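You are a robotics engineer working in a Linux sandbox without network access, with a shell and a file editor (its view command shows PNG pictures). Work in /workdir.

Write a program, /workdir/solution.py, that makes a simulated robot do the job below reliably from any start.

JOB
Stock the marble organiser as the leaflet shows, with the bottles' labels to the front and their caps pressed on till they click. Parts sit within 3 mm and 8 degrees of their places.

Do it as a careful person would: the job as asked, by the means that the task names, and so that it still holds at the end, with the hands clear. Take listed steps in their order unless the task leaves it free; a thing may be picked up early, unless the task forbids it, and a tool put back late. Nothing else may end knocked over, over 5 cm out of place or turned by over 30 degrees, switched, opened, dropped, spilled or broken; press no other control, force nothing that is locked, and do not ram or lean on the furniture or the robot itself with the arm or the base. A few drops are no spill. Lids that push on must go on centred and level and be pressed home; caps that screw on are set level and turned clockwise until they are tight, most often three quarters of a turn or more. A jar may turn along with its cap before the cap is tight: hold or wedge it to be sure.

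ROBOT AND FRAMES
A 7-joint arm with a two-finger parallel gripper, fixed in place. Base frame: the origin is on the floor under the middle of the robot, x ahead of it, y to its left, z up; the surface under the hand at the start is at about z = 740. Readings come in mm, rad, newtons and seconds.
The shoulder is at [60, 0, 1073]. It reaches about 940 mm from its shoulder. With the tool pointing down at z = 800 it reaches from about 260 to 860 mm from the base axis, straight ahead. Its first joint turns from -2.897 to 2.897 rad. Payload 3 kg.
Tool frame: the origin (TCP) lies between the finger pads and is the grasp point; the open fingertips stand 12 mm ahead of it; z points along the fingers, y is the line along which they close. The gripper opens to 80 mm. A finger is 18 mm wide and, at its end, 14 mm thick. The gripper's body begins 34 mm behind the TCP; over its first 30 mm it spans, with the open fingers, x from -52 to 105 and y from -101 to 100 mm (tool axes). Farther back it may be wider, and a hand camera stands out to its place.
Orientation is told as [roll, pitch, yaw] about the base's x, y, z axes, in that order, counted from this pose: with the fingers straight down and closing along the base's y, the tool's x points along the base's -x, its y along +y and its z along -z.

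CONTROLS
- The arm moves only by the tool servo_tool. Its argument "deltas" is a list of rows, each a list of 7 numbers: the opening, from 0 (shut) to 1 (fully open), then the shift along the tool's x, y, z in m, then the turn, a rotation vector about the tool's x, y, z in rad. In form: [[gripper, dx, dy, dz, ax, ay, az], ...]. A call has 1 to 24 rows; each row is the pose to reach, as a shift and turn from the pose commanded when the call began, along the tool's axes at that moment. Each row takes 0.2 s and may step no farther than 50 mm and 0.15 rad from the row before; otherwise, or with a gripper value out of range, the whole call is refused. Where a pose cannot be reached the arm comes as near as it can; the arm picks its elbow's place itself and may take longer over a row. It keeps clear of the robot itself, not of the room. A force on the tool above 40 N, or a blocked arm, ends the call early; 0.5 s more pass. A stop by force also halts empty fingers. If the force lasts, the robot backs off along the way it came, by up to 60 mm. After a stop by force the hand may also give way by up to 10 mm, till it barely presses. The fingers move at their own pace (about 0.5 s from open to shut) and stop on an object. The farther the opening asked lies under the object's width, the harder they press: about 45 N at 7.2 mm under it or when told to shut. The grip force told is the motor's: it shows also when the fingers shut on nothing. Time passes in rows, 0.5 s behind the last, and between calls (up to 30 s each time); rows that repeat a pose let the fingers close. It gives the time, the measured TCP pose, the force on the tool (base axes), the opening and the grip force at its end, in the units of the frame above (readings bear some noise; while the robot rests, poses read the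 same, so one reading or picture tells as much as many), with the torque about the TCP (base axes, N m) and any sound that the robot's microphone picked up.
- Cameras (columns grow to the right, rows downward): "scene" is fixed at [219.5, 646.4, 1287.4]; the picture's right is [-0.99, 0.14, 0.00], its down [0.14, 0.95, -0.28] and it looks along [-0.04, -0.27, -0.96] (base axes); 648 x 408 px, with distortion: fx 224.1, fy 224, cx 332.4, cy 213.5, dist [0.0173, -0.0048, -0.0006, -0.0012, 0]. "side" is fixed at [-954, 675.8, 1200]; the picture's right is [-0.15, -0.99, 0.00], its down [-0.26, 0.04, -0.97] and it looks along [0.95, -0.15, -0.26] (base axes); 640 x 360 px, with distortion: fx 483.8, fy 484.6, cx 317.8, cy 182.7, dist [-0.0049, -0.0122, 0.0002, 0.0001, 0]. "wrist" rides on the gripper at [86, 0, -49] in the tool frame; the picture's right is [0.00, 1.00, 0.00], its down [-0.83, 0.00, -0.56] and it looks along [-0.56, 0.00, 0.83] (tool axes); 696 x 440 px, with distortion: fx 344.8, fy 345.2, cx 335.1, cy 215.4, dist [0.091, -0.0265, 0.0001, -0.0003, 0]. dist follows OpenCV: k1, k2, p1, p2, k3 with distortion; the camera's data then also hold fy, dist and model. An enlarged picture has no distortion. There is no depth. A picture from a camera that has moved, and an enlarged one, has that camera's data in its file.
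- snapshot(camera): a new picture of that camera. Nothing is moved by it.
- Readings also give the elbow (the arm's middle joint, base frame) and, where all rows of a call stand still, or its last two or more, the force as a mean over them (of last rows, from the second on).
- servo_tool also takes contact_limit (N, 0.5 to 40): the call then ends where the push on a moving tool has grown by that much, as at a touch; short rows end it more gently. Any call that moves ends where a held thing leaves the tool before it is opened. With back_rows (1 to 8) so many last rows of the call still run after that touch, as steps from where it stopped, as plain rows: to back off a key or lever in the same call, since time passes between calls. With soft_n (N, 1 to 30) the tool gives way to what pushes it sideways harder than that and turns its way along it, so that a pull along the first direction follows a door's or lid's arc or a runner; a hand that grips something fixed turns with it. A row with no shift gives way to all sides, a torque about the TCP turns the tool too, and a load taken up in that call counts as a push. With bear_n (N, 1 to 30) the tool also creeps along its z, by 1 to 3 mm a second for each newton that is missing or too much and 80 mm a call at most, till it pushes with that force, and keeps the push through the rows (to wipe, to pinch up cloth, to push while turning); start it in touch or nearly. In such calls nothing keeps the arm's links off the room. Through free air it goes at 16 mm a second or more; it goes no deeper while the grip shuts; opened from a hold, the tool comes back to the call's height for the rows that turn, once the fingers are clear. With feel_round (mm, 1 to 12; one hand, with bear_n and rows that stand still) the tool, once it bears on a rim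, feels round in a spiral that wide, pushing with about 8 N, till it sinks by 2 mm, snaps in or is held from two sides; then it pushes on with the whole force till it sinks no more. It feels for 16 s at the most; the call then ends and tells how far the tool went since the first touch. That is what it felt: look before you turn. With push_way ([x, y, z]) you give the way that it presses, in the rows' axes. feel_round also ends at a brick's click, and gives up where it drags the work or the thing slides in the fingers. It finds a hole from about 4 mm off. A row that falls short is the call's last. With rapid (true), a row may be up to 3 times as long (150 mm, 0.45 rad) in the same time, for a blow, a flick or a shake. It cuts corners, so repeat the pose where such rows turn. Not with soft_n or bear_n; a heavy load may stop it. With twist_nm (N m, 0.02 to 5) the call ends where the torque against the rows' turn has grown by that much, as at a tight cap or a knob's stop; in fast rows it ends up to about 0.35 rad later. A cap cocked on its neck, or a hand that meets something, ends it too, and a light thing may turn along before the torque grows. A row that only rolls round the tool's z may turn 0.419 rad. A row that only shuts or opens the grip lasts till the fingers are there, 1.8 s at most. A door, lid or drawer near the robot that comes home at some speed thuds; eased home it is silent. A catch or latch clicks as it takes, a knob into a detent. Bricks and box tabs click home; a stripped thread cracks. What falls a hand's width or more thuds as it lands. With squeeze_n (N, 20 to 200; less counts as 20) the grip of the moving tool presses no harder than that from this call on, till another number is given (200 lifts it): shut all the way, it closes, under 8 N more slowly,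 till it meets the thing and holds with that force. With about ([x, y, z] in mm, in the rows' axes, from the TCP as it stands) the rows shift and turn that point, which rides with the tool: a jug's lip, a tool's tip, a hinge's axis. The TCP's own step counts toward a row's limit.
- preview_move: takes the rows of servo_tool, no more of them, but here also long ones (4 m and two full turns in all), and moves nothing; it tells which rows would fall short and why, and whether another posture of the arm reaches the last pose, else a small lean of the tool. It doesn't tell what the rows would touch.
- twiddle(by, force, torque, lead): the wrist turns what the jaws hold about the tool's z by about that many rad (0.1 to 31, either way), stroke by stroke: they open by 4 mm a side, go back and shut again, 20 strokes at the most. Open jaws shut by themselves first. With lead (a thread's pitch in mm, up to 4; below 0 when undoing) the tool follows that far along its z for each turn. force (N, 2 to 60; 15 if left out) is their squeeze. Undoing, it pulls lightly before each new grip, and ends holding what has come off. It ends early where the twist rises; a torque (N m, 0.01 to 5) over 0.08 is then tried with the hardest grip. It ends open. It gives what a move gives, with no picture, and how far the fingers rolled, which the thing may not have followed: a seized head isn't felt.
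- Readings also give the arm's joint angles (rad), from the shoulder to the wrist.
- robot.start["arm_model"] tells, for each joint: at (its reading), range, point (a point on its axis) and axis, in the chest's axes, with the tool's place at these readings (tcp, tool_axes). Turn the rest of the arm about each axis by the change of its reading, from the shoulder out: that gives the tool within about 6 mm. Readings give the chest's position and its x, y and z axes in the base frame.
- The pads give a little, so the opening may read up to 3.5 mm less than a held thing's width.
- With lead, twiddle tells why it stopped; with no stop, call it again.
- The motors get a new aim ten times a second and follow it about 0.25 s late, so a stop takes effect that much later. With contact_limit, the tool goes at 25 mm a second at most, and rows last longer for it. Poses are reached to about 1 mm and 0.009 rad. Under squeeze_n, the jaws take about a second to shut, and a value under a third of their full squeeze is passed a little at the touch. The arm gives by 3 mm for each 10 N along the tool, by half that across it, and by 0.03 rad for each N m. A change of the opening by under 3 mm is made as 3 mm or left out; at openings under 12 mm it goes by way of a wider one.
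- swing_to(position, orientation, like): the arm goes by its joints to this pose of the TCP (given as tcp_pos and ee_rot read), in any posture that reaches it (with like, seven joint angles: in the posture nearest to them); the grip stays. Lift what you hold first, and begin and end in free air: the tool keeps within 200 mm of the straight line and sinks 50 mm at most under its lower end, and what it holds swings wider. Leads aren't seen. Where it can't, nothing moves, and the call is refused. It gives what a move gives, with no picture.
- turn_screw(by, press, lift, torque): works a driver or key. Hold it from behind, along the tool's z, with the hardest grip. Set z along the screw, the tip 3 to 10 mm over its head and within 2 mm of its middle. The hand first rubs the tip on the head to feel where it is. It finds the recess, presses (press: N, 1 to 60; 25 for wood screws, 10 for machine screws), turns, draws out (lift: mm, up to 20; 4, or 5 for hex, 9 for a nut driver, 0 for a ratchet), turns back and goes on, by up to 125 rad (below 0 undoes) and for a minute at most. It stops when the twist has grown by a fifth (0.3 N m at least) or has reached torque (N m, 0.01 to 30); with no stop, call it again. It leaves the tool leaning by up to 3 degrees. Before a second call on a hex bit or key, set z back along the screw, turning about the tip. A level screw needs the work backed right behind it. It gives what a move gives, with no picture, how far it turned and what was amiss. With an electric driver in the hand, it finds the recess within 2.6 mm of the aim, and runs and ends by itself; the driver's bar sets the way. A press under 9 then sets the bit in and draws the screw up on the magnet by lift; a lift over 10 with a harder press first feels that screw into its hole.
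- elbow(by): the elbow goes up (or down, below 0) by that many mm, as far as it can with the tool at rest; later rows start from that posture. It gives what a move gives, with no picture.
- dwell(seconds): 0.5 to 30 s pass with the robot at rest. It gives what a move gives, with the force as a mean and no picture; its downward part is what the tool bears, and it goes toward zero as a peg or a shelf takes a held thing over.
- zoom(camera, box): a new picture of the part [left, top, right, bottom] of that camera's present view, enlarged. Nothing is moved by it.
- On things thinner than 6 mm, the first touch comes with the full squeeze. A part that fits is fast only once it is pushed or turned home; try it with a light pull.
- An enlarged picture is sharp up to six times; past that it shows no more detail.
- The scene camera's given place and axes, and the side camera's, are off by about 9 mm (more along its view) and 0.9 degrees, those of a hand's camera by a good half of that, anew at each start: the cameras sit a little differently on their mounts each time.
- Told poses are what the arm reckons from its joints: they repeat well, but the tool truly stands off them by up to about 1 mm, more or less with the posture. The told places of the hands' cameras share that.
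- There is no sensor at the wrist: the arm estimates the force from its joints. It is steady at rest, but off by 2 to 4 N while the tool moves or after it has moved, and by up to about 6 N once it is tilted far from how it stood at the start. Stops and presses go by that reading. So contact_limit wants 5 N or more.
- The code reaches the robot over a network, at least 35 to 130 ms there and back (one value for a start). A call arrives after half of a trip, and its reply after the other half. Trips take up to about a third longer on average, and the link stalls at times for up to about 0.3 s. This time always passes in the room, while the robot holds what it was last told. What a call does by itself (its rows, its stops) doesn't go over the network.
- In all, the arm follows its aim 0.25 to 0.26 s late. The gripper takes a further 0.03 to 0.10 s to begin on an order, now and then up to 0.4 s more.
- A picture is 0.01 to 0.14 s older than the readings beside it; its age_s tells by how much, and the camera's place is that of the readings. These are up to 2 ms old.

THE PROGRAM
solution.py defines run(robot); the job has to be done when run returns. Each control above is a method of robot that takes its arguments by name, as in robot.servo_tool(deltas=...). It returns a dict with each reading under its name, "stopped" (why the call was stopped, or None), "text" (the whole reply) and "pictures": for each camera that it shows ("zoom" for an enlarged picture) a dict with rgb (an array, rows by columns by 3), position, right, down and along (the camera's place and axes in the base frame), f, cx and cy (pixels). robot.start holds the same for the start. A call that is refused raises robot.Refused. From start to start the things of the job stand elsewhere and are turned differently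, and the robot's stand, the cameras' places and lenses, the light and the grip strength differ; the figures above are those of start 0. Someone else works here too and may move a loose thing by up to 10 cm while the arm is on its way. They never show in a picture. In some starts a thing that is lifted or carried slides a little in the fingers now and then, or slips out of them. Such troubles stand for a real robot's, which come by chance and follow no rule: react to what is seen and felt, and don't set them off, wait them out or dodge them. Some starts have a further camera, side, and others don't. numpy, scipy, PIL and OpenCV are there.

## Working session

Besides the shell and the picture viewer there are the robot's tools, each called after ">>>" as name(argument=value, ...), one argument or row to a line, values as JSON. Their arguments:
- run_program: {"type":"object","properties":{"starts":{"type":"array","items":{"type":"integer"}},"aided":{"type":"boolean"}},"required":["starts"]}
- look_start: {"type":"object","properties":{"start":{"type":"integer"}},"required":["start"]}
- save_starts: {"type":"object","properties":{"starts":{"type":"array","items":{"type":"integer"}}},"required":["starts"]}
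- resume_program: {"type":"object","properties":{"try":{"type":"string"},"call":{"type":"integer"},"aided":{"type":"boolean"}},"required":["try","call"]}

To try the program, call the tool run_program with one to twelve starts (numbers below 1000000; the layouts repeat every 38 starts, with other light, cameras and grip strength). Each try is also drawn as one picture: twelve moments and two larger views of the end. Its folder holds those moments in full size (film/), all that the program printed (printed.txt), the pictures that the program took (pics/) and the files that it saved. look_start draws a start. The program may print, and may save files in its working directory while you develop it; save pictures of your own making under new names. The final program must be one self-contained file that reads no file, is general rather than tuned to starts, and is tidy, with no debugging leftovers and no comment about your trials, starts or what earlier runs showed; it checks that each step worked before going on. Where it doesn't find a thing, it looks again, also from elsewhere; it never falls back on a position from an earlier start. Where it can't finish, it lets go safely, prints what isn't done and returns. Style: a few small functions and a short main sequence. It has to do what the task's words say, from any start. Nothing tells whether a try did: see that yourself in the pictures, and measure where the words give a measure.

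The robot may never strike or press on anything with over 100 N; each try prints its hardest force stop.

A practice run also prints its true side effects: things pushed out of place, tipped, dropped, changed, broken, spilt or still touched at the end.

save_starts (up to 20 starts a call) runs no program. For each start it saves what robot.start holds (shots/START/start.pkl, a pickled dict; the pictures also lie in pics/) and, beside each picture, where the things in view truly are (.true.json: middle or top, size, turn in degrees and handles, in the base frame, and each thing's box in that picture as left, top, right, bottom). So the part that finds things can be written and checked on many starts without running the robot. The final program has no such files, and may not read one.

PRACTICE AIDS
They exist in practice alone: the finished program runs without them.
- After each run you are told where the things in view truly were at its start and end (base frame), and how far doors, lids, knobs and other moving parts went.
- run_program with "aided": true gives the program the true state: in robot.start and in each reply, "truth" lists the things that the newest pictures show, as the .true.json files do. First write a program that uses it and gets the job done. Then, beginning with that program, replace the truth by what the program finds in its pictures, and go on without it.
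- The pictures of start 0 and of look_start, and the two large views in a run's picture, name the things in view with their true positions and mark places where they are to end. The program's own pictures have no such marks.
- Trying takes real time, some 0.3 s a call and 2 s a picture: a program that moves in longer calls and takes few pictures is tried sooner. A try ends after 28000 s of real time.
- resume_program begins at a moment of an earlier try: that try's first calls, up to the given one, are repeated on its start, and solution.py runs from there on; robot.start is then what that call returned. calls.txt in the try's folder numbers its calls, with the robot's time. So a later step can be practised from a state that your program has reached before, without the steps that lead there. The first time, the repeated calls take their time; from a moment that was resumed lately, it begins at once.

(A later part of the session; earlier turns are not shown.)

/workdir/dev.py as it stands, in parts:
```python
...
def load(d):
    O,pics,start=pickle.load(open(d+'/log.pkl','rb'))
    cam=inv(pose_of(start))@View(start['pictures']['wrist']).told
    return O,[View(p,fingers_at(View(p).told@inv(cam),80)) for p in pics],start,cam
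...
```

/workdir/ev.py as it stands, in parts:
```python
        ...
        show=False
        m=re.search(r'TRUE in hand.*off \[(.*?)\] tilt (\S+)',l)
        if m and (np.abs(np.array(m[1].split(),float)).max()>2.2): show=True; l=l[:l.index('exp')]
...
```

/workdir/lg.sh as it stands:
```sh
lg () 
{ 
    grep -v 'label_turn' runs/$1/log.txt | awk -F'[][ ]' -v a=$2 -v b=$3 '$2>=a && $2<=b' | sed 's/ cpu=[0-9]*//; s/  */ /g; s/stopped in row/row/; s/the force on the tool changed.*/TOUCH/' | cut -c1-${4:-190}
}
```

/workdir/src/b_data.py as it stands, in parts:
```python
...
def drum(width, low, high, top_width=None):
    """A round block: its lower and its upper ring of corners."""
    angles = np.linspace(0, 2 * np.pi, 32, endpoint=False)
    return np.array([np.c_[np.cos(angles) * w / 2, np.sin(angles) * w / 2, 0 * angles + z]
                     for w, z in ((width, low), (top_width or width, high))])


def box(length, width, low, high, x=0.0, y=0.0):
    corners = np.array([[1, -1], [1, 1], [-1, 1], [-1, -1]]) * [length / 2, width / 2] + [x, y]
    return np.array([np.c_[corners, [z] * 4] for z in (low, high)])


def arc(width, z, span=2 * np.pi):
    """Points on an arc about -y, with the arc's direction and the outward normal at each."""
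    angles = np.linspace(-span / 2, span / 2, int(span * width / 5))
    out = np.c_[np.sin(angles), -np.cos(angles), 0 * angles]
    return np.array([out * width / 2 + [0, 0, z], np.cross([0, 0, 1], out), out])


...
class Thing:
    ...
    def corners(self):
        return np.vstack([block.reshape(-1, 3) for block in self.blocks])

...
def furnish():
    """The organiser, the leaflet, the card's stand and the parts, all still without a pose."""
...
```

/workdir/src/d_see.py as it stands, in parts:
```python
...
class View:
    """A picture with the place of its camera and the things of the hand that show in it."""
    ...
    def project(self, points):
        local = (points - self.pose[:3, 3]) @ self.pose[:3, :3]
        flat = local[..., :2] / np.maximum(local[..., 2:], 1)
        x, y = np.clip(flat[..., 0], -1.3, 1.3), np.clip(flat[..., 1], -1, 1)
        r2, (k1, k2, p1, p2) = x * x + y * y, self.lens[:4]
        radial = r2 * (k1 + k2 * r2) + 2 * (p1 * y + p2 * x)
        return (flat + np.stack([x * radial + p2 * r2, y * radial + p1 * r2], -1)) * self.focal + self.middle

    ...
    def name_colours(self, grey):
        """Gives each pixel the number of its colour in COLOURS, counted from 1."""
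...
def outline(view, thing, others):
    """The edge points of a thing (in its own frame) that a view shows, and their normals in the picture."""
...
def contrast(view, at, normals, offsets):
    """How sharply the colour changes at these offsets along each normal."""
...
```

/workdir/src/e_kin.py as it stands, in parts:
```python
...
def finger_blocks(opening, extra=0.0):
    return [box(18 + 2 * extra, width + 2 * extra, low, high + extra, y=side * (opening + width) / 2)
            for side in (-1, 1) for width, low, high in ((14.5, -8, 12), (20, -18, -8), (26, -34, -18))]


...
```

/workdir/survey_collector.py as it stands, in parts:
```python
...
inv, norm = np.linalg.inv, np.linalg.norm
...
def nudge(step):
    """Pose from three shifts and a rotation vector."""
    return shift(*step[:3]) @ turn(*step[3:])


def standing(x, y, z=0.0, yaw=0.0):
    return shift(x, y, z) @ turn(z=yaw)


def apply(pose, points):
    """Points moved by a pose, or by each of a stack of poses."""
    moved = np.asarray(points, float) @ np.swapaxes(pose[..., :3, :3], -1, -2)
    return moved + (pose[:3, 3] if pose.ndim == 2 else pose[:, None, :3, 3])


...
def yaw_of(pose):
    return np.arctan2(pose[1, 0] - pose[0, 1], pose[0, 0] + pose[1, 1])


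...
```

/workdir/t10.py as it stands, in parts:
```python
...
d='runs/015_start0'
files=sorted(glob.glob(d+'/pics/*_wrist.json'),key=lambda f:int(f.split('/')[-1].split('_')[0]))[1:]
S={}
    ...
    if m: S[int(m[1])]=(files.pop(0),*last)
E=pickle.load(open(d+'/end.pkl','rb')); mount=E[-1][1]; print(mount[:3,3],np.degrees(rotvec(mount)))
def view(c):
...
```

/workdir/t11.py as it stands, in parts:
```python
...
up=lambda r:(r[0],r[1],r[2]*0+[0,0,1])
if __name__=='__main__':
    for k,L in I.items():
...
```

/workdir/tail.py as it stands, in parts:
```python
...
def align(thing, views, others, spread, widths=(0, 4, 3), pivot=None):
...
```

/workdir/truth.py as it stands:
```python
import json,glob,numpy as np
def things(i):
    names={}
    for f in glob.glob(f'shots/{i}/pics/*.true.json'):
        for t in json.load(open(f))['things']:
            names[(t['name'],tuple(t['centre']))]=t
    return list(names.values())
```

```bash
cd /workdir; . lg.sh; grep TRUE runs/017_start0/log.txt | sed 's/ cpu=[0-9]*//; s/exp.*//; s/TRUE in hand//; s/  */ /g' | awk '{printf "%s | ", $0; if (NR%2==0) print ""}' | cut -c1-200; echo; lg 017_start7 272 290 150 | grep -v snapshot; echo; lg 017_start9 340 357 150| grep -v snapshot
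```

```text
[42 t=96] small shampoo bottle off [ 0.7 0.1 -0.2] tilt 0 yaw 5.0  | [47 t=102] small shampoo bottle off [ 0.2 -0.2 0.2] tilt 0 yaw -44.0  | 
[64 t=127] small conditioner bottle off [ 0.1 -0.4 -0.3] tilt 0 yaw 46.0  | [69 t=134] small conditioner bottle off [ 0. -1.2 0.3] tilt 0 yaw -46.0  | 
[86 t=160] small bath gel bottle off [ 0. -0.5 -0.2] tilt 0 yaw -69.0  | [105 t=198] small bath gel bottle off [ 0.5 -0.6 -0.4] tilt 0 yaw -67.0  | 
[110 t=205] small bath gel bottle off [ 0.4 0.5 -0.6] tilt 0 yaw -43.0  | [127 t=232] small lotion bottle off [ 0.4 -0.4 -0.1] tilt 0 yaw 47.0  | 
[132 t=238] small lotion bottle off [ 0. -0.5 0.2] tilt 0 yaw -46.0  | [200 t=343] black bottle cap off [ 0.1 -0.5 0.5] tilt 0 yaw -57.0  | 
[204 t=348] black bottle cap off [0.8 0. 1.1] tilt 1 yaw -70.0  | [252 t=423] smoked glass off [ 1.2 -0.1 -0.5] tilt 0 yaw 44.0  | 
[255 t=426] smoked glass off [ 0.2 -0.2 -1. ] tilt 0 yaw 104.0  | [272 t=451] smoked glass off [ 0.3 -0.5 -0.6] tilt 0 yaw 2.0  | 
[275 t=455] smoked glass off [ 0.4 -0.7 -0.4] tilt 0 yaw -43.0  | [294 t=483] dental kit carton off [ 0.7 -0.4 -0.5] tilt 0 yaw 125.0  | 
[299 t=491] dental kit carton off [ 0.3 0. -0.1] tilt 7 yaw 135.0  | [317 t=520] comb carton off [ 0.1 -0.5 -0.4] tilt 0 yaw 173.0  | 
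[322 t=529] comb carton off [ 1.4 0.2 -0.2] tilt 4 yaw -45.0  | [340 t=558] shower cap carton off [ 1.4 -0.2 0.2] tilt 0 yaw 153.0  | 
[345 t=565] shower cap carton off [1.5 0.9 0.5] tilt 0 yaw -45.0  | [362 t=593] sewing kit carton off [ 0.9 -0.6 -0.2] tilt 0 yaw -146.0  | 
[367 t=599] sewing kit carton off [0.8 0.3 0.2] tilt 1 yaw -45.0  | [384 t=628] welcome card off [ 0.9 0.1 -0.5] tilt 0 yaw 45.0  | 
[389 t=635] welcome card off [-0.6 -0.9 0.6] tilt 0 yaw -45.0  | [407 t=660] cotton pad jar off [ 0.1 -0. 0.7] tilt 0 yaw 134.0  | 
[410 t=664] cotton pad jar off [ 1.7 -0.6 0.9] tilt 0 yaw 164.0  | [416 t=672] cotton pad jar off [ 0.5 -0.5 1. ] tilt 0 yaw 163.0  | 
[433 t=697] bath salts jar off [ 1.5 0.3 -0.1] tilt 0 yaw 122.0  | [436 t=701] bath salts jar off [ 1.3 -0.6 -0.4] tilt 0 yaw 122.0  | 
[453 t=728] bamboo lid off [-0.7 -0.5 -0.2] tilt 0 yaw -92.0  | [458 t=735] bamboo lid off [-0.3 0.1 0.7] tilt 0 yaw -62.0  | 
[480 t=767] cork stopper off [ 0.3 -0.2 -1. ] tilt 0 yaw -139.0  | [484 t=772] cork stopper off [ 0.8 0. -0.4] tilt 1 yaw -169.0  | 

[272 t=419] align#63 dental kit n=2 s=0.69 d=[-0.1 0.1 -1.7] rv[ 0. 0. -0.1] -> [ 787.7 -284.2 738.3] rv[ -0. -0. -123.6]
[273 t=421] servo 1 {'squeeze_n': 20} [ 787.3 -284. 776.3] [ -0.1 -0.2 -123.3] F [-2.8 2.5 0. ] gap 19.1 17.4 
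[274 t=421] TRUE in hand dental kit carton off [ 1.1 0.1 -1.4] tilt 0 yaw 57.0 exp [ 787.3 -283.9 738.3] rv[ -0.3 0. -123.3]
[275 t=422] servo 5 [ 787.3 -284. 835.5] [ -0.1 -0.2 -123.3] F [-1.7 2. -0.6] gap 19.1 17.2 
[275 t=422] SET_DOWN dental kit
[276 t=424] servo 2 [ 787.4 -284.1 884.7] [ -0.2 -0.3 -123.3] F [-1.4 2.6 -1.2] gap 19.1 17.0 
[277 t=429] swing 0 [ 400.9 -295.2 885.5] [-6.8 0. 44.8] F [-0.9 0.9 -0.3] gap 19.1 17.0 
[278 t=430] servo 3 [ 401.3 -294.4 831.8] [-6.8 0. 44.8] F [-0.8 0. -0.7] gap 19.1 17.0 
[279 t=430] TRUE in hand dental kit carton off [ 1.1 0. -0.7] tilt 7 yaw -135.0 exp [ 404.3 -297.8 794.1] rv[-6.5 -2.7 44.8]
[279 t=430] align#64 dental kit n=1 s=0.67 d=[ 1.3 -0.5 -4.6] rv[-0. -0.3 -0. ] -> [ 403.5 -298.5 798.7] rv[-6.4 -2.9 44.8]
[279 t=430] align#65 organiser n=1 s=0.61 d=[0.2 0.4 0.6] rv[ 0. 0. -0.] -> [ 338.7 -340.3 740.6] rv[ -0. -0. -135.1]
[279 t=430] SINK
[280 t=431] servo 2 [ 399. -292.6 817.2] [-6.8 0. 44.8] F [-2.1 -0.9 -0.1] gap 19.1 16.6 
[281 t=432] servo 4 {'contact_limit': 7} [ 400.3 -294.4 801.6] [-6.8 -0.1 44.8] F [-1.1 1.3 1.1] gap 19.1 16.4 
[282 t=435] servo 10 {'contact_limit': 6} [ 401.6 -294.6 792.6] [-6.8 0. 44.8] F [-1.1 2.2 -0.3] gap 19.1 17.5 STOP row 9: TOUCH
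[282 t=435] sink -> False
[283 t=436] servo 4 [ 400.4 -294.6 807.7] [-6.7 0. 44.8] F [-1.8 0.8 -2.6] gap 19.1 16.9 
[284 t=437] servo 3 [ 401. -295.5 832.9] [-6.7 0. 44.8] F [-2.5 0.5 -1.4] gap 19.1 17.0 
[285 t=437] TRUE in hand dental kit carton off [ 1.5 0.4 -1.7] tilt 7 yaw -136.0 exp [ 404. -298.8 795.2] rv[-6.4 -2.6 44.8]
[285 t=437] align#66 dental kit n=1 s=0.65 d=[-0.1 0.5 0.6] rv[0. 1.8 0. ] -> [ 402.9 -299.3 794.5] rv[-7.1 -0.9 44.6]
[285 t=437] align#67 organiser n=1 s=0.64 d=[-0.1 0.5 0.7] rv[ 0. 0. -0.] -> [ 339. -340.2 740.7] rv[ -0. -0. -135.1]
[285 t=437] SINK
[286 t=439] servo 2 [ 398.9 -292.7 817.6] [-6.8 -0.1 44.8] F [-0.8 0.9 0.2] gap 19.1 17.3 
[287 t=440] servo 4 {'contact_limit': 7} [ 400.7 -293.5 801.9] [-6.8 0. 44.8] F [-2.2 1.2 1.3] gap 19.1 17.6 
[288 t=443] servo 10 {'contact_limit': 6} [ 401.8 -294.5 790.5] [-6.8 0. 44.8] F [-2.2 2.1 -0.1] gap 19.1 16.9 STOP row 10: TOUCH
[288 t=443] sink -> True
[289 t=444] servo 1 {'squeeze_n': 20} [ 401.2 -294.4 790.6] [-6.7 0. 44.8] F [ 0.4 1.3 -0.6] gap 27.1 0.2 
[290 t=445] servo 6 [ 396.4 -289. 850.1] [-6.7 0. 44.8] F [-1.4 -0.3 -2. ] gap 27.1 0.1 
[290 t=445] IN_PLACE dental kit

[340 t=546] servo 1 {'squeeze_n': 20} [ 708.9 -304.8 774. ] [ 0.1 0. -53.9] F [ 0.6 -0.8 -1.2] gap 13.8 19.2 
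[341 t=546] TRUE in hand comb carton off [ 0.7 0.5 -0.6] tilt 0 yaw -54.0 exp [ 709. -304.9 739.1] rv[ 0.1 -0.1 -53.9]
[342 t=547] servo 5 [ 708.7 -304.8 834.1] [ 0.1 0. -53.9] F [ 0.8 -0.2 -2.9] gap 13.8 19.6 
[342 t=547] SET_DOWN comb
[343 t=548] servo 2 [ 708.3 -304.4 909.5] [ 0.1 0. -53.9] F [ 1.7 1.4 -2.9] gap 13.8 19.2 
[344 t=551] swing 0 [ 301.6 -336.2 910.1] [ 3.7 0. -135. ] F [ 1.8 1.1 -1.9] gap 13.8 18.8 
[345 t=553] servo 5 [ 302.1 -336.6 828.1] [ 4.1 0.1 -135. ] F [-0.4 -0.1 -2. ] gap 13.8 19.8 
[346 t=553] TRUE in hand comb carton off [ 1.9 -0.1 -0.5] tilt 4 yaw -135.0 exp [ 303.8 -338.4 793.3] rv[ 2.1 -4.8 -134.9]
[346 t=553] align#78 comb n=1 s=0.85 d=[-0.4 -0.7 2.4] rv[0. 0.6 0. ] -> [ 303.4 -338.1 790.8] rv[ 2.9 -4.5 -134.9]
[346 t=553] align#79 organiser n=1 s=0.73 d=[-0.6 -0. 0.3] rv[0. 0. 0.] -> [ 268.4 -409.3 740.3] rv[ -0. -0. -135.]
[346 t=553] SINK
[347 t=554] servo 2 [ 300.9 -333.4 812.4] [ 4.1 0.1 -135. ] F [ 0.9 -1.5 -2.5] gap 13.8 19.3 
[348 t=556] servo 4 {'contact_limit': 7} [ 301.8 -334.5 796.7] [ 4.1 0.1 -135. ] F [-0.1 -0.6 -0.7] gap 13.8 19.6 
[349 t=558] servo 10 {'contact_limit': 6} [ 301.7 -335.3 788.9] [ 4.1 0.1 -135. ] F [ 0.3 0.8 -2.1] gap 13.8 19.7 STOP row 9: TOUCH
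[349 t=558] sink -> False
[350 t=559] servo 3 [ 301.8 -335.5 803.6] [ 4.1 0.1 -135. ] F [ 0.2 -0.7 -2.4] gap 13.8 19.5 
[351 t=561] servo 3 [ 302.6 -336. 828.1] [ 4.1 0.1 -135. ] F [ 0.7 0.8 -3.4] gap 13.8 19.7 
[352 t=561] TRUE in hand comb carton off [ 1.8 0.7 -0.4] tilt 5 yaw -135.0 exp [ 304.3 -337.8 793.3] rv[ 2.1 -4.8 -134.9]
[352 t=561] align#80 comb n=1 s=0.78 d=[-0.6 0. 1.8] rv[ 0. 3.4 -0. ] -> [ 305.4 -336.9 791.5] rv[ 6.2 -3.1 -134.7]
[352 t=561] align#81 organiser n=1 s=0.73 d=[-0.5 0.7 0.8] rv[0. 0. 0.] -> [ 268.8 -409.9 740.8] rv[ -0. -0. -135.]
[352 t=561] SINK
[353 t=562] servo 2 [ 301.1 -334.9 812.9] [ 4.1 0.1 -135. ] F [ 0.4 0.4 -1.6] gap 13.8 19.6 
[354 t=564] servo 4 {'contact_limit': 7} [ 302.1 -335.7 796.5] [ 4.1 0.1 -135. ] F [ 0.1 -0.1 -1.5] gap 13.8 19.3 
[355 t=566] servo 10 {'contact_limit': 6} [ 302.3 -336.3 785.9] [ 4. 0.4 -134.9] F [ 0.8 0.5 -0.4] gap 13.8 19.7 STOP row 10: TOUCH
[355 t=566] sink -> True
[356 t=568] servo 1 {'squeeze_n': 20} [ 302.8 -335.7 785.9] [ 4.1 -0.1 -134.9] F [ 0.2 0.8 -1.1] gap 21.8 0.2 
[357 t=570] servo 7 [ 299.6 -332.9 845.6] [ 4.1 -0.1 -134.9] F [ 0.8 0.7 -2.4] gap 21.8 0.1 
[357 t=570] IN_PLACE comb
```

```bash
cd /workdir; rm -rf runs/014_* runs/017_start{11,12,16,17}; cat > rec.py <<'EOF'
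from dev import *
import json
class Run:
    def __init__(s,d):
        s.d=d; s.__dict__.update(pickle.load(open(d+'/rec.pkl','rb'))); s.start=int(d.split('start')[1])
        s.rec=[r for r in s.rec if r['camera']=='wrist']
        files=sorted(glob.glob(d+'/pics/*_wrist.json'),key=lambda f:int(f.split('/')[-1].split('_')[0]))[1:]
        for r,f in zip(s.rec,files): r['file']=f
        s.org=pickle.load(open(d+'/end.pkl','rb'))[0][1]
    def view(s,r,colours=False):
        j=json.load(open(r['file'])); j['rgb']=cv2.imread(r['file'][:-4]+'png')[:,:,::-1]
        v=View(j,[apply(r['tool'],b) for b in finger_blocks(r['gap'],1.5)],s.mount,s.bias); v.tool=r['tool']
        if colours: v.name_colours(s.grey)
        return v
    def things(s,r):
        o,l,st,P=furnish(); T=[o,l,st,*P]
        for t,p in zip(T,r['poses']): t.pose=p
        if r['held'] is not None: T[r['held']].pose=r['tool']@r['hold']
        return T
    def where(s,fn): return [r for r in s.rec if fn in r['stack']]
def truth_of(r,t,within=12):
    tr=r['truth'] or (); tr=tr['things'] if isinstance(tr,dict) else tr
    mid=apply(t.pose,[0,0,t.corners[:,2].max()/2])
    c=[x for x in tr if abs(x['size'][0]-np.ptp(t.corners[:,0]))<2 and norm(x['centre']-mid)<within]
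    return c[0] if c else None
def runs(*pats): return [Run(d) for p in pats for d in sorted(glob.glob('runs/'+p))]
def edge_offsets(v,t,others,far=3):
    """model points, and the offset (mm, outward in the picture plane) of the nearest strong edge"""
    p,n=outline(v,t,others); offs=np.arange(-far,far+.1,.5)
    if len(p)<5: return None
    at=v.project(apply(t.pose,p)); s=contrast(v,at,n,offs); k=s.argmax(1).clip(1,len(offs)-2); i=np.arange(len(p))
    a,b,c=s[i,k-1],s[i,k],s[i,k+1]
    return p,n,offs[k]+.25*(c-a)/np.maximum(2*b-a-c,1e-3),(b>8)&(b>=a)&(b>=c)
def fit_shape(insts,make,x,spread,iters=3,far=3):
    """insts: (thing, views, others); make(thing,*x) sets its blocks"""
    x=np.array(x,float)
    for it in range(iters):
        H=np.eye(len(x))*.5; g=np.zeros(len(x)); cnt=0; ss=[]
        for t,V,O in insts:
            make(t,*x)
            if any(spread): align(t,V,O,spread,(3,3))
            J=[];R=[]
            for v in V:
                make(t,*x); e=edge_offsets(v,t,O,far)
                if e is None: continue
                p,n,o,ok=e; at=v.project(apply(t.pose,p)); cols=[]
                c0=t.corners.copy(); tree=np.vstack([c0]+([t.marks[0]] if t.marks is not None else []))
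                for j in range(len(x)):
                    make(t,*(x+np.eye(len(x))[j]*.01)); c1=np.vstack([t.corners]+([t.marks[0]] if t.marks is not None else []))
                    dp=move_of(p,t,tree,c1-tree); cols.append(((v.project(apply(t.pose,p+dp))-at)*n).sum(1)*100)
                for j in np.flatnonzero(spread):
                    cols.append(((v.project(apply(t.pose@nudge(np.eye(6)[j]*1e-3),p))-at)*n).sum(1)*1e3)
                J.append(np.array(cols).T[ok]); R.append(o[ok])
            if not J: continue
            J=np.vstack(J);R=np.hstack(R); w=1/(1+(R/.8)**2); A=J.T*w@J; b=J.T*w@R; m=len(x); ss.append(R)
            if len(b)>m:
                K=A[:m,m:]@inv(A[m:,m:]+np.eye(len(b)-m)*1e-3); H+=A[:m,:m]-K@A[m:,:m]; g+=b[:m]-K@b[m:]
            else: H+=A; g+=b
        x+=np.linalg.solve(H,g)
    for t,V,O in insts: make(t,*x)
    return x,np.median(abs(np.hstack(ss)))
def move_of(p,t,tree,dc):
    # displacement of edge points: that of the straight edge they lie on (nearest pair of corners)
    segs=[];k=0
    for b in t.blocks:
        n=b.shape[1]; i=np.arange(n)
        segs+=[np.c_[k+i,k+(i+1)%n],np.c_[k+n+i,k+n+(i+1)%n],np.c_[k+i,k+n+i]]; k+=2*n
    if len(tree)>k: segs.append(np.c_[np.arange(k,len(tree)),np.arange(k,len(tree))])
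    S=np.vstack(segs); a,b=tree[S[:,0]],tree[S[:,1]]; d=b-a
    u=(((p[:,None]-a)*d).sum(2)/((d*d).sum(1)+1e-9)).clip(0,1); j=norm(p[:,None]-a-u[...,None]*d,axis=2).argmin(1); u=u[np.arange(len(p)),j][:,None]
    return dc[S[j,0]]*(1-u)+dc[S[j,1]]*u
EOF
cat > t13.py <<'EOF'
from rec import *
RS=runs('016_*','017_*')
def take_insts(ks,maxn=14):
    out=[]
    for R in RS:
        L=[r for r in R.where('take') if r['held'] is None]
        for a,b in zip(L,L[1:]):
            if a['part'] in ks and b['part']==a['part'] and b['call']-a['call']==2:
                T=R.things(b); t=T[a['part']]
                if t.pose[2,3]>743+4*(t.name=='card'): continue
                t.pose=standing(*t.pose[:2,3],740+4*(t.name=='card'),yaw_of(t.pose)); out.append((R,a,b,t,T))
    out=out[::max(1,len(out)//maxn)][:maxn]
    return [(t,[R.view(a),R.view(b)],T) for R,a,b,t,T in out],[(a,b) for R,a,b,t,T in out]
def report(I,Rs):
    E=[]
    for (t,V,O),(a,b) in zip(I,Rs):
        x=truth_of(b,t) or truth_of(a,t)
        if x: E.append(((np.array(x['centre'])-t.pose[:3,3])@b['tool'][:3,:3])[:2])
    return f'n={len(E)} err mean {np.mean(E,0)} sd {np.std(E,0)}'
def B(t,*b): t.blocks=list(b)
if __name__=='__main__':
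  for ks,x in (([13],[150,20,.5,34]),([14],[150,14,.5,40]),([15],[52,18,.5,52]),([16],[64,18,.5,44]),([17],[64,3,10,56])):
    I,Rs=take_insts(ks); print(I[0][0].name,*fit_shape(I,lambda t,*x:B(t,box(*x)),x,[2,2,0,0,0,.03]),report(I,Rs),flush=True)
  def hollow(t,d,lo,hi,m,z): t.blocks=[drum(d,lo,hi)]; t.marks=arc(50,0); t.marks[0]*=m/50; t.marks[0]+=[0,0,z]; t.marks[2]=0,0,1
  for ks,x in (([11,12],[54,.5,77.4,48,77.6]),([18],[50,.7,43.4,45.4,43.6]),([19],[42,.7,53.4,37.4,53.6])):
    I,Rs=take_insts(ks); print(I[0][0].name,*fit_shape(I,hollow,x,[2,2,0,0,0,0]),report(I,Rs),flush=True)
  for ks,mk,x in (([7,8,9,10],lambda t,*x:B(t,drum(*x)),[22,.5,15.2,20.6]),([20],lambda t,d,a,b,k,h:B(t,drum(d,a,b),drum(k,b,h)),[50,7.7,10.7,15,24.2]),([21],lambda t,*x:B(t,drum(*x)),[41,9,19.9,41]),
     ([3,4,5,6],lambda t,d,a,b,c,k,h:B(t,drum(d,a,b),drum(d,b,c,k+1.5),drum(k,c,h)),[28,1,53,55.5,13.5,67.2])):
    I,Rs=take_insts(ks); print(I[0][0].name,*fit_shape(I,mk,x,[2,2,0,0,0,.05*I[0][0].labelled]),report(I,Rs),flush=True)
EOF
time python3 t13.py
```

```text
dental kit [148.37  19.5   -0.02  34.29] 0.3614581972360611 n=11 err mean [-0.54 -0.66] sd [0.97 2.13]
comb [148.53  13.66   0.47  40.21] 0.3411111682653427 n=10 err mean [-0.79  0.14] sd [1.19 0.54]
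shower cap [51.57 17.68  0.5  51.9 ] 0.29920142889022827 n=11 err mean [ 0.39 -0.19] sd [2.04 0.4 ]
sewing kit [63.68 17.72  0.31 43.67] 0.33585749566555023 n=11 err mean [0.07 0.14] sd [0.63 0.45]
card [64.08  2.92 10.   55.15] 0.25391022115945816 n=12 err mean [0.28 0.03] sd [0.71 0.68]
glass [53.91  0.8  76.89 48.   77.18] 0.43856481462717056 n=14 err mean [ 1.74 -0.09] sd [7.63 0.35]
cotton pad jar [50.03  0.98 43.23 45.22 43.83] 0.33002256602048874 n=11 err mean [ 0.07 -0.01] sd [0.51 0.29]
bath salts jar [42.03  1.08 53.15 37.28 53.78] 0.30619634687900543 n=11 err mean [-2.09 -0.05] sd [5.46 0.47]
cap [21.63  0.63 15.45 21.44] 0.5276624150574207 n=4 err mean [-0.06  0.01] sd [0.68 0.33]
bamboo lid [49.85  7.5  10.8  15.79 23.88] 0.4003540351986885 n=11 err mean [-0.63  0.04] sd [1.77 0.52]
cork [40.62  8.39 19.76 40.94] 0.3248590752482414 n=11 err mean [-0.58  0.03] sd [0.46 0.36]
shampoo bottle [28.06  1.48 52.95 55.51 14.05 66.84] 0.244960717856884 n=14 err mean [-0.24  0.  ] sd [0.45 0.53]
real	0m21.162s
user	0m19.421s
sys	0m0.412s
```

```bash
cd /workdir; ls; wc -l src/*.py tail.py; cat build.sh; cat src/a_head.py src/b_data.py src/c_geom.py
```

```text
__pycache__
build.sh
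col1.py
col2.py
dev.py
ev.py
geo.py
hand.py
lg.sh
lib0.py
mont.py
org0.py
org1.pkl
org1.py
org2.pkl
org2.py
pics
rec.py
runs
shots
solution.py
src
start0
survey_collector.py
t1.py
t10.py
t11.py
t12.py
t13.py
t2.py
t3.py
t4.py
t5.py
t6.py
t7.py
t8.py
t9.py
tail.py
tile.py
truth.py
v
   13 src/a_head.py
  121 src/b_data.py
   58 src/c_geom.py
  296 src/d_see.py
  138 src/e_kin.py
   82 src/f_plan.py
   54 src/g_arm.py
  314 src/h_job.py
   84 tail.py
 1160 total
#!/bin/bash
cd /workdir
if [ "$1" = final ]; then cat src/*.py > solution.py; else cat src/*.py tail.py > solution.py; fi
python3 -m py_compile solution.py && wc -l solution.py
"""Stocks the marble organiser: finds each part with the wrist camera, sets it in its recess, checks it.

Lengths are in mm and angles in rad. Poses are 4 x 4 matrices in the base frame. The organiser's frame
lies on the table under its middle, with x to the right and y to the back as seen from its front.
"""
from dataclasses import dataclass, replace
from itertools import islice, product

import cv2
import numpy as np
from scipy.ndimage import gaussian_filter1d, uniform_filter1d
from scipy.spatial.transform import Rotation



# ---------------------------------------------------------------- the things

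TABLE = 740.0
SLAB, FLOOR = 17.0, 6.0
LABEL = np.radians(126)

# Ranges of hue (degrees), saturation and brightness, the last two as logarithms against the table's grey.
COLOURS = {
    'green': (95, 135, 0.22, 9, -9, 9), 'yellow': (67, 90, 0.40, 9, -9, 9), 'wood': (47, 67, 0.28, 0.9, -9, 9),
    'orange': (15, 47, 0.48, 9, -9, 9), 'brown': (12, 44, 0.13, 0.48, -9, 0.1), 'pink': (-25, 8, 0.23, 9, -9, 9),
    'purple': (-90, -40, 0.14, 9, -9, 9), 'navy': (-140, -110, 0.11, 9, -9, 0), 'blue': (-168, -140, 0.25, 9, -9, 9),
    'teal': (160, 192, 0.19, 9, -9, 9), 'black': (0, 360, 0, 0.12, -9, -0.45),
    'smoke': (135, 210, 0.045, 0.19, -0.9, 0.1), 'white': (30, 90, 0.05, 0.28, -0.25, 9)}


def drum(width, low, high, top_width=None):
    """A round block: its lower and its upper ring of corners."""
    angles = np.linspace(0, 2 * np.pi, 32, endpoint=False)
    return np.array([np.c_[np.cos(angles) * w / 2, np.sin(angles) * w / 2, 0 * angles + z]
                     for w, z in ((width, low), (top_width or width, high))])


def box(length, width, low, high, x=0.0, y=0.0):
    corners = np.array([[1, -1], [1, 1], [-1, 1], [-1, -1]]) * [length / 2, width / 2] + [x, y]
    return np.array([np.c_[corners, [z] * 4] for z in (low, high)])


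def arc(width, z, span=2 * np.pi):
    """Points on an arc about -y, with the arc's direction and the outward normal at each."""
    angles = np.linspace(-span / 2, span / 2, int(span * width / 5))
    out = np.c_[np.sin(angles), -np.cos(angles), 0 * angles]
    return np.array([out * width / 2 + [0, 0, z], np.cross([0, 0, 1], out), out])


def label_edges():
    sides = [arc(28.2, z, LABEL)[:, [0, -1]] for z in np.arange(19, 48, 1.5)]
    for side in sides:
        side[1] = 0, 0, 1
    return np.hstack([arc(28.2, 18, LABEL), arc(28.2, 48, LABEL), *sides])


def mouth_edge(width, z):
    edge = arc(width, z)
    edge[2] = 0, 0, 1
    return edge


@dataclass(eq=False)
class Thing:
    """Convex blocks from the bottom up, in a frame at the middle of the foot; a printed front faces -y."""
    name: str
    colour: str
    blocks: list
    grip: tuple = ()        # width between the fingers, then heights of the grasp point, the best first
    place: tuple = ()       # of the foot, in the frame of the host
    host: 'Thing' = None
    lean: float = 0.0       # towards the front as it is set in, to keep the hand off the bottles
    marks: np.ndarray = None    # further edges on its faces
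    pose: np.ndarray = None

    @property
    def round(self):
        return self.blocks[0].shape[1] > 4

    @property
    def labelled(self):
        return self.name.endswith('bottle')

    @property
    def corners(self):
        return np.vstack([block.reshape(-1, 3) for block in self.blocks])

    @property
    def top(self):
        return apply(self.pose, self.corners)[:, 2].max()

    @property
    def closure(self):
        return self.host is not None and self.host.host is not None

    @property
    def goal(self):
        return self.host.pose @ shift(*self.place)


def stock_list(organiser):
    """The parts in the leaflet's order."""
    def part(name, colour, blocks, grip, x, y, lean=0.0, marks=None):
        return Thing(name, colour, blocks, grip, (x, y, FLOOR), organiser, lean, marks)

    bottle, label = [drum(28, 1, 53), drum(28, 53, 55.5, 15), drum(13.5, 55.5, 67.2)], label_edges()
    bottles = [part(name + ' bottle', colour, bottle, (28, 42, 48), x, 72, marks=label) for name, colour, x in (
        ('shampoo', 'green', -140), ('conditioner', 'blue', -92), ('bath gel', 'yellow', -44), ('lotion', 'pink', 4))]
    caps = [Thing('cap', 'black', [drum(22, 0.5, 15.2, 20.6)], (21, 15, 18), (0, 0, 58), host) for host in bottles]
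    glasses = [part('glass', 'smoke', [drum(54, 0.5, 77.4)], (54, 64, 72), x, 66, marks=mouth_edge(48, 77.6))
               for x in (62, 132)]
    flats = [part('dental kit', 'black', [box(150, 20, 0, 34)], (20, 30, 36), -76, 16, 0.12),
             part('comb', 'purple', [box(150, 14, 0, 40)], (14, 34, 41), -76, -26, 0.07),
             part('shower cap', 'brown', [box(52, 18, 0, 52)], (18, 40, 48), -122, -70),
             part('sewing kit', 'teal', [box(64, 18, 0, 44)], (18, 34, 42), -38, -70),
             part('card', 'white', [box(64, 3, 0, 56)], (3, 46, 52), 98, 4)]
    jars = [part('cotton pad jar', 'navy', [drum(50, 0.7, 43.4)], (50, 32, 40), 54, -56, marks=mouth_edge(45.4, 43.6)),
            part('bath salts jar', 'orange', [drum(42, 0.7, 53.4)], (42, 40, 48), 130, -60, marks=mouth_edge(37.4, 53.6))]
    lids = [Thing('bamboo lid', 'wood', [drum(50, 7.7, 10.7), drum(15, 10.7, 24.2)], (15, 25, 28), (0, 0, 37), jars[0]),
            Thing('cork', 'wood', [drum(41, 9, 19.9)], (41, 22, 25), (0, 0, 46), jars[1])]
    return bottles + caps + glasses + flats + jars + lids


def furnish():
    """The organiser, the leaflet, the card's stand and the parts, all still without a pose."""
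    organiser = Thing('organiser', 'white', [box(344, 212, SLAB, SLAB)])
    parts = stock_list(organiser)
    for part in parts:
        if not part.closure:
            length, width = np.ptp(part.corners, axis=0)[:2] + 2.4
            rim = drum(width, SLAB, SLAB) if part.round else box(length, width, SLAB, SLAB)
            organiser.blocks.append(rim + [*part.place[:2], 0])
    leaflet = Thing('leaflet', 'white', [np.array([box(405, 170, 3, 3, y=85)[0], box(405, 4, 275, 275, y=168)[0]])])
    return organiser, leaflet, Thing('stand', 'wood', [box(85, 31, 0, 14)]), parts


# ---------------------------------------------------------------- poses

DOWN = np.diag([-1.0, 1, -1, 1])
inv, norm = np.linalg.inv, np.linalg.norm


def shift(x=0.0, y=0.0, z=0.0):
    pose = np.eye(4)
    pose[:3, 3] = x, y, z
    return pose


def turn(x=0.0, y=0.0, z=0.0):
    pose = np.eye(4)
    pose[:3, :3] = cv2.Rodrigues(np.array([x, y, z], float))[0]
    return pose


def nudge(step):
    """Pose from three shifts and a rotation vector."""
    return shift(*step[:3]) @ turn(*step[3:])


def standing(x, y, z=0.0, yaw=0.0):
    return shift(x, y, z) @ turn(z=yaw)


def apply(pose, points):
    """Points moved by a pose, or by each of a stack of poses."""
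    moved = np.asarray(points, float) @ np.swapaxes(pose[..., :3, :3], -1, -2)
    return moved + (pose[:3, 3] if pose.ndim == 2 else pose[:, None, :3, 3])


def rotvec(pose):
    return Rotation.from_matrix(pose[..., :3, :3]).as_rotvec()


def yaw_of(pose):
    return np.arctan2(pose[1, 0] - pose[0, 1], pose[0, 0] + pose[1, 1])


def tilt_of(pose):
    return np.arccos(np.clip(pose[..., 2, 2], -1, 1))


def wrap(angle, middle=0.0):
    return (angle - middle + np.pi) % (2 * np.pi) - np.pi + middle


def unit(vectors):
    return vectors / (norm(vectors, axis=-1, keepdims=True) + 1e-9)


def apart(a, b):
    """Level distance between two poses."""
    return norm(a[:2, 3] - b[:2, 3])
```

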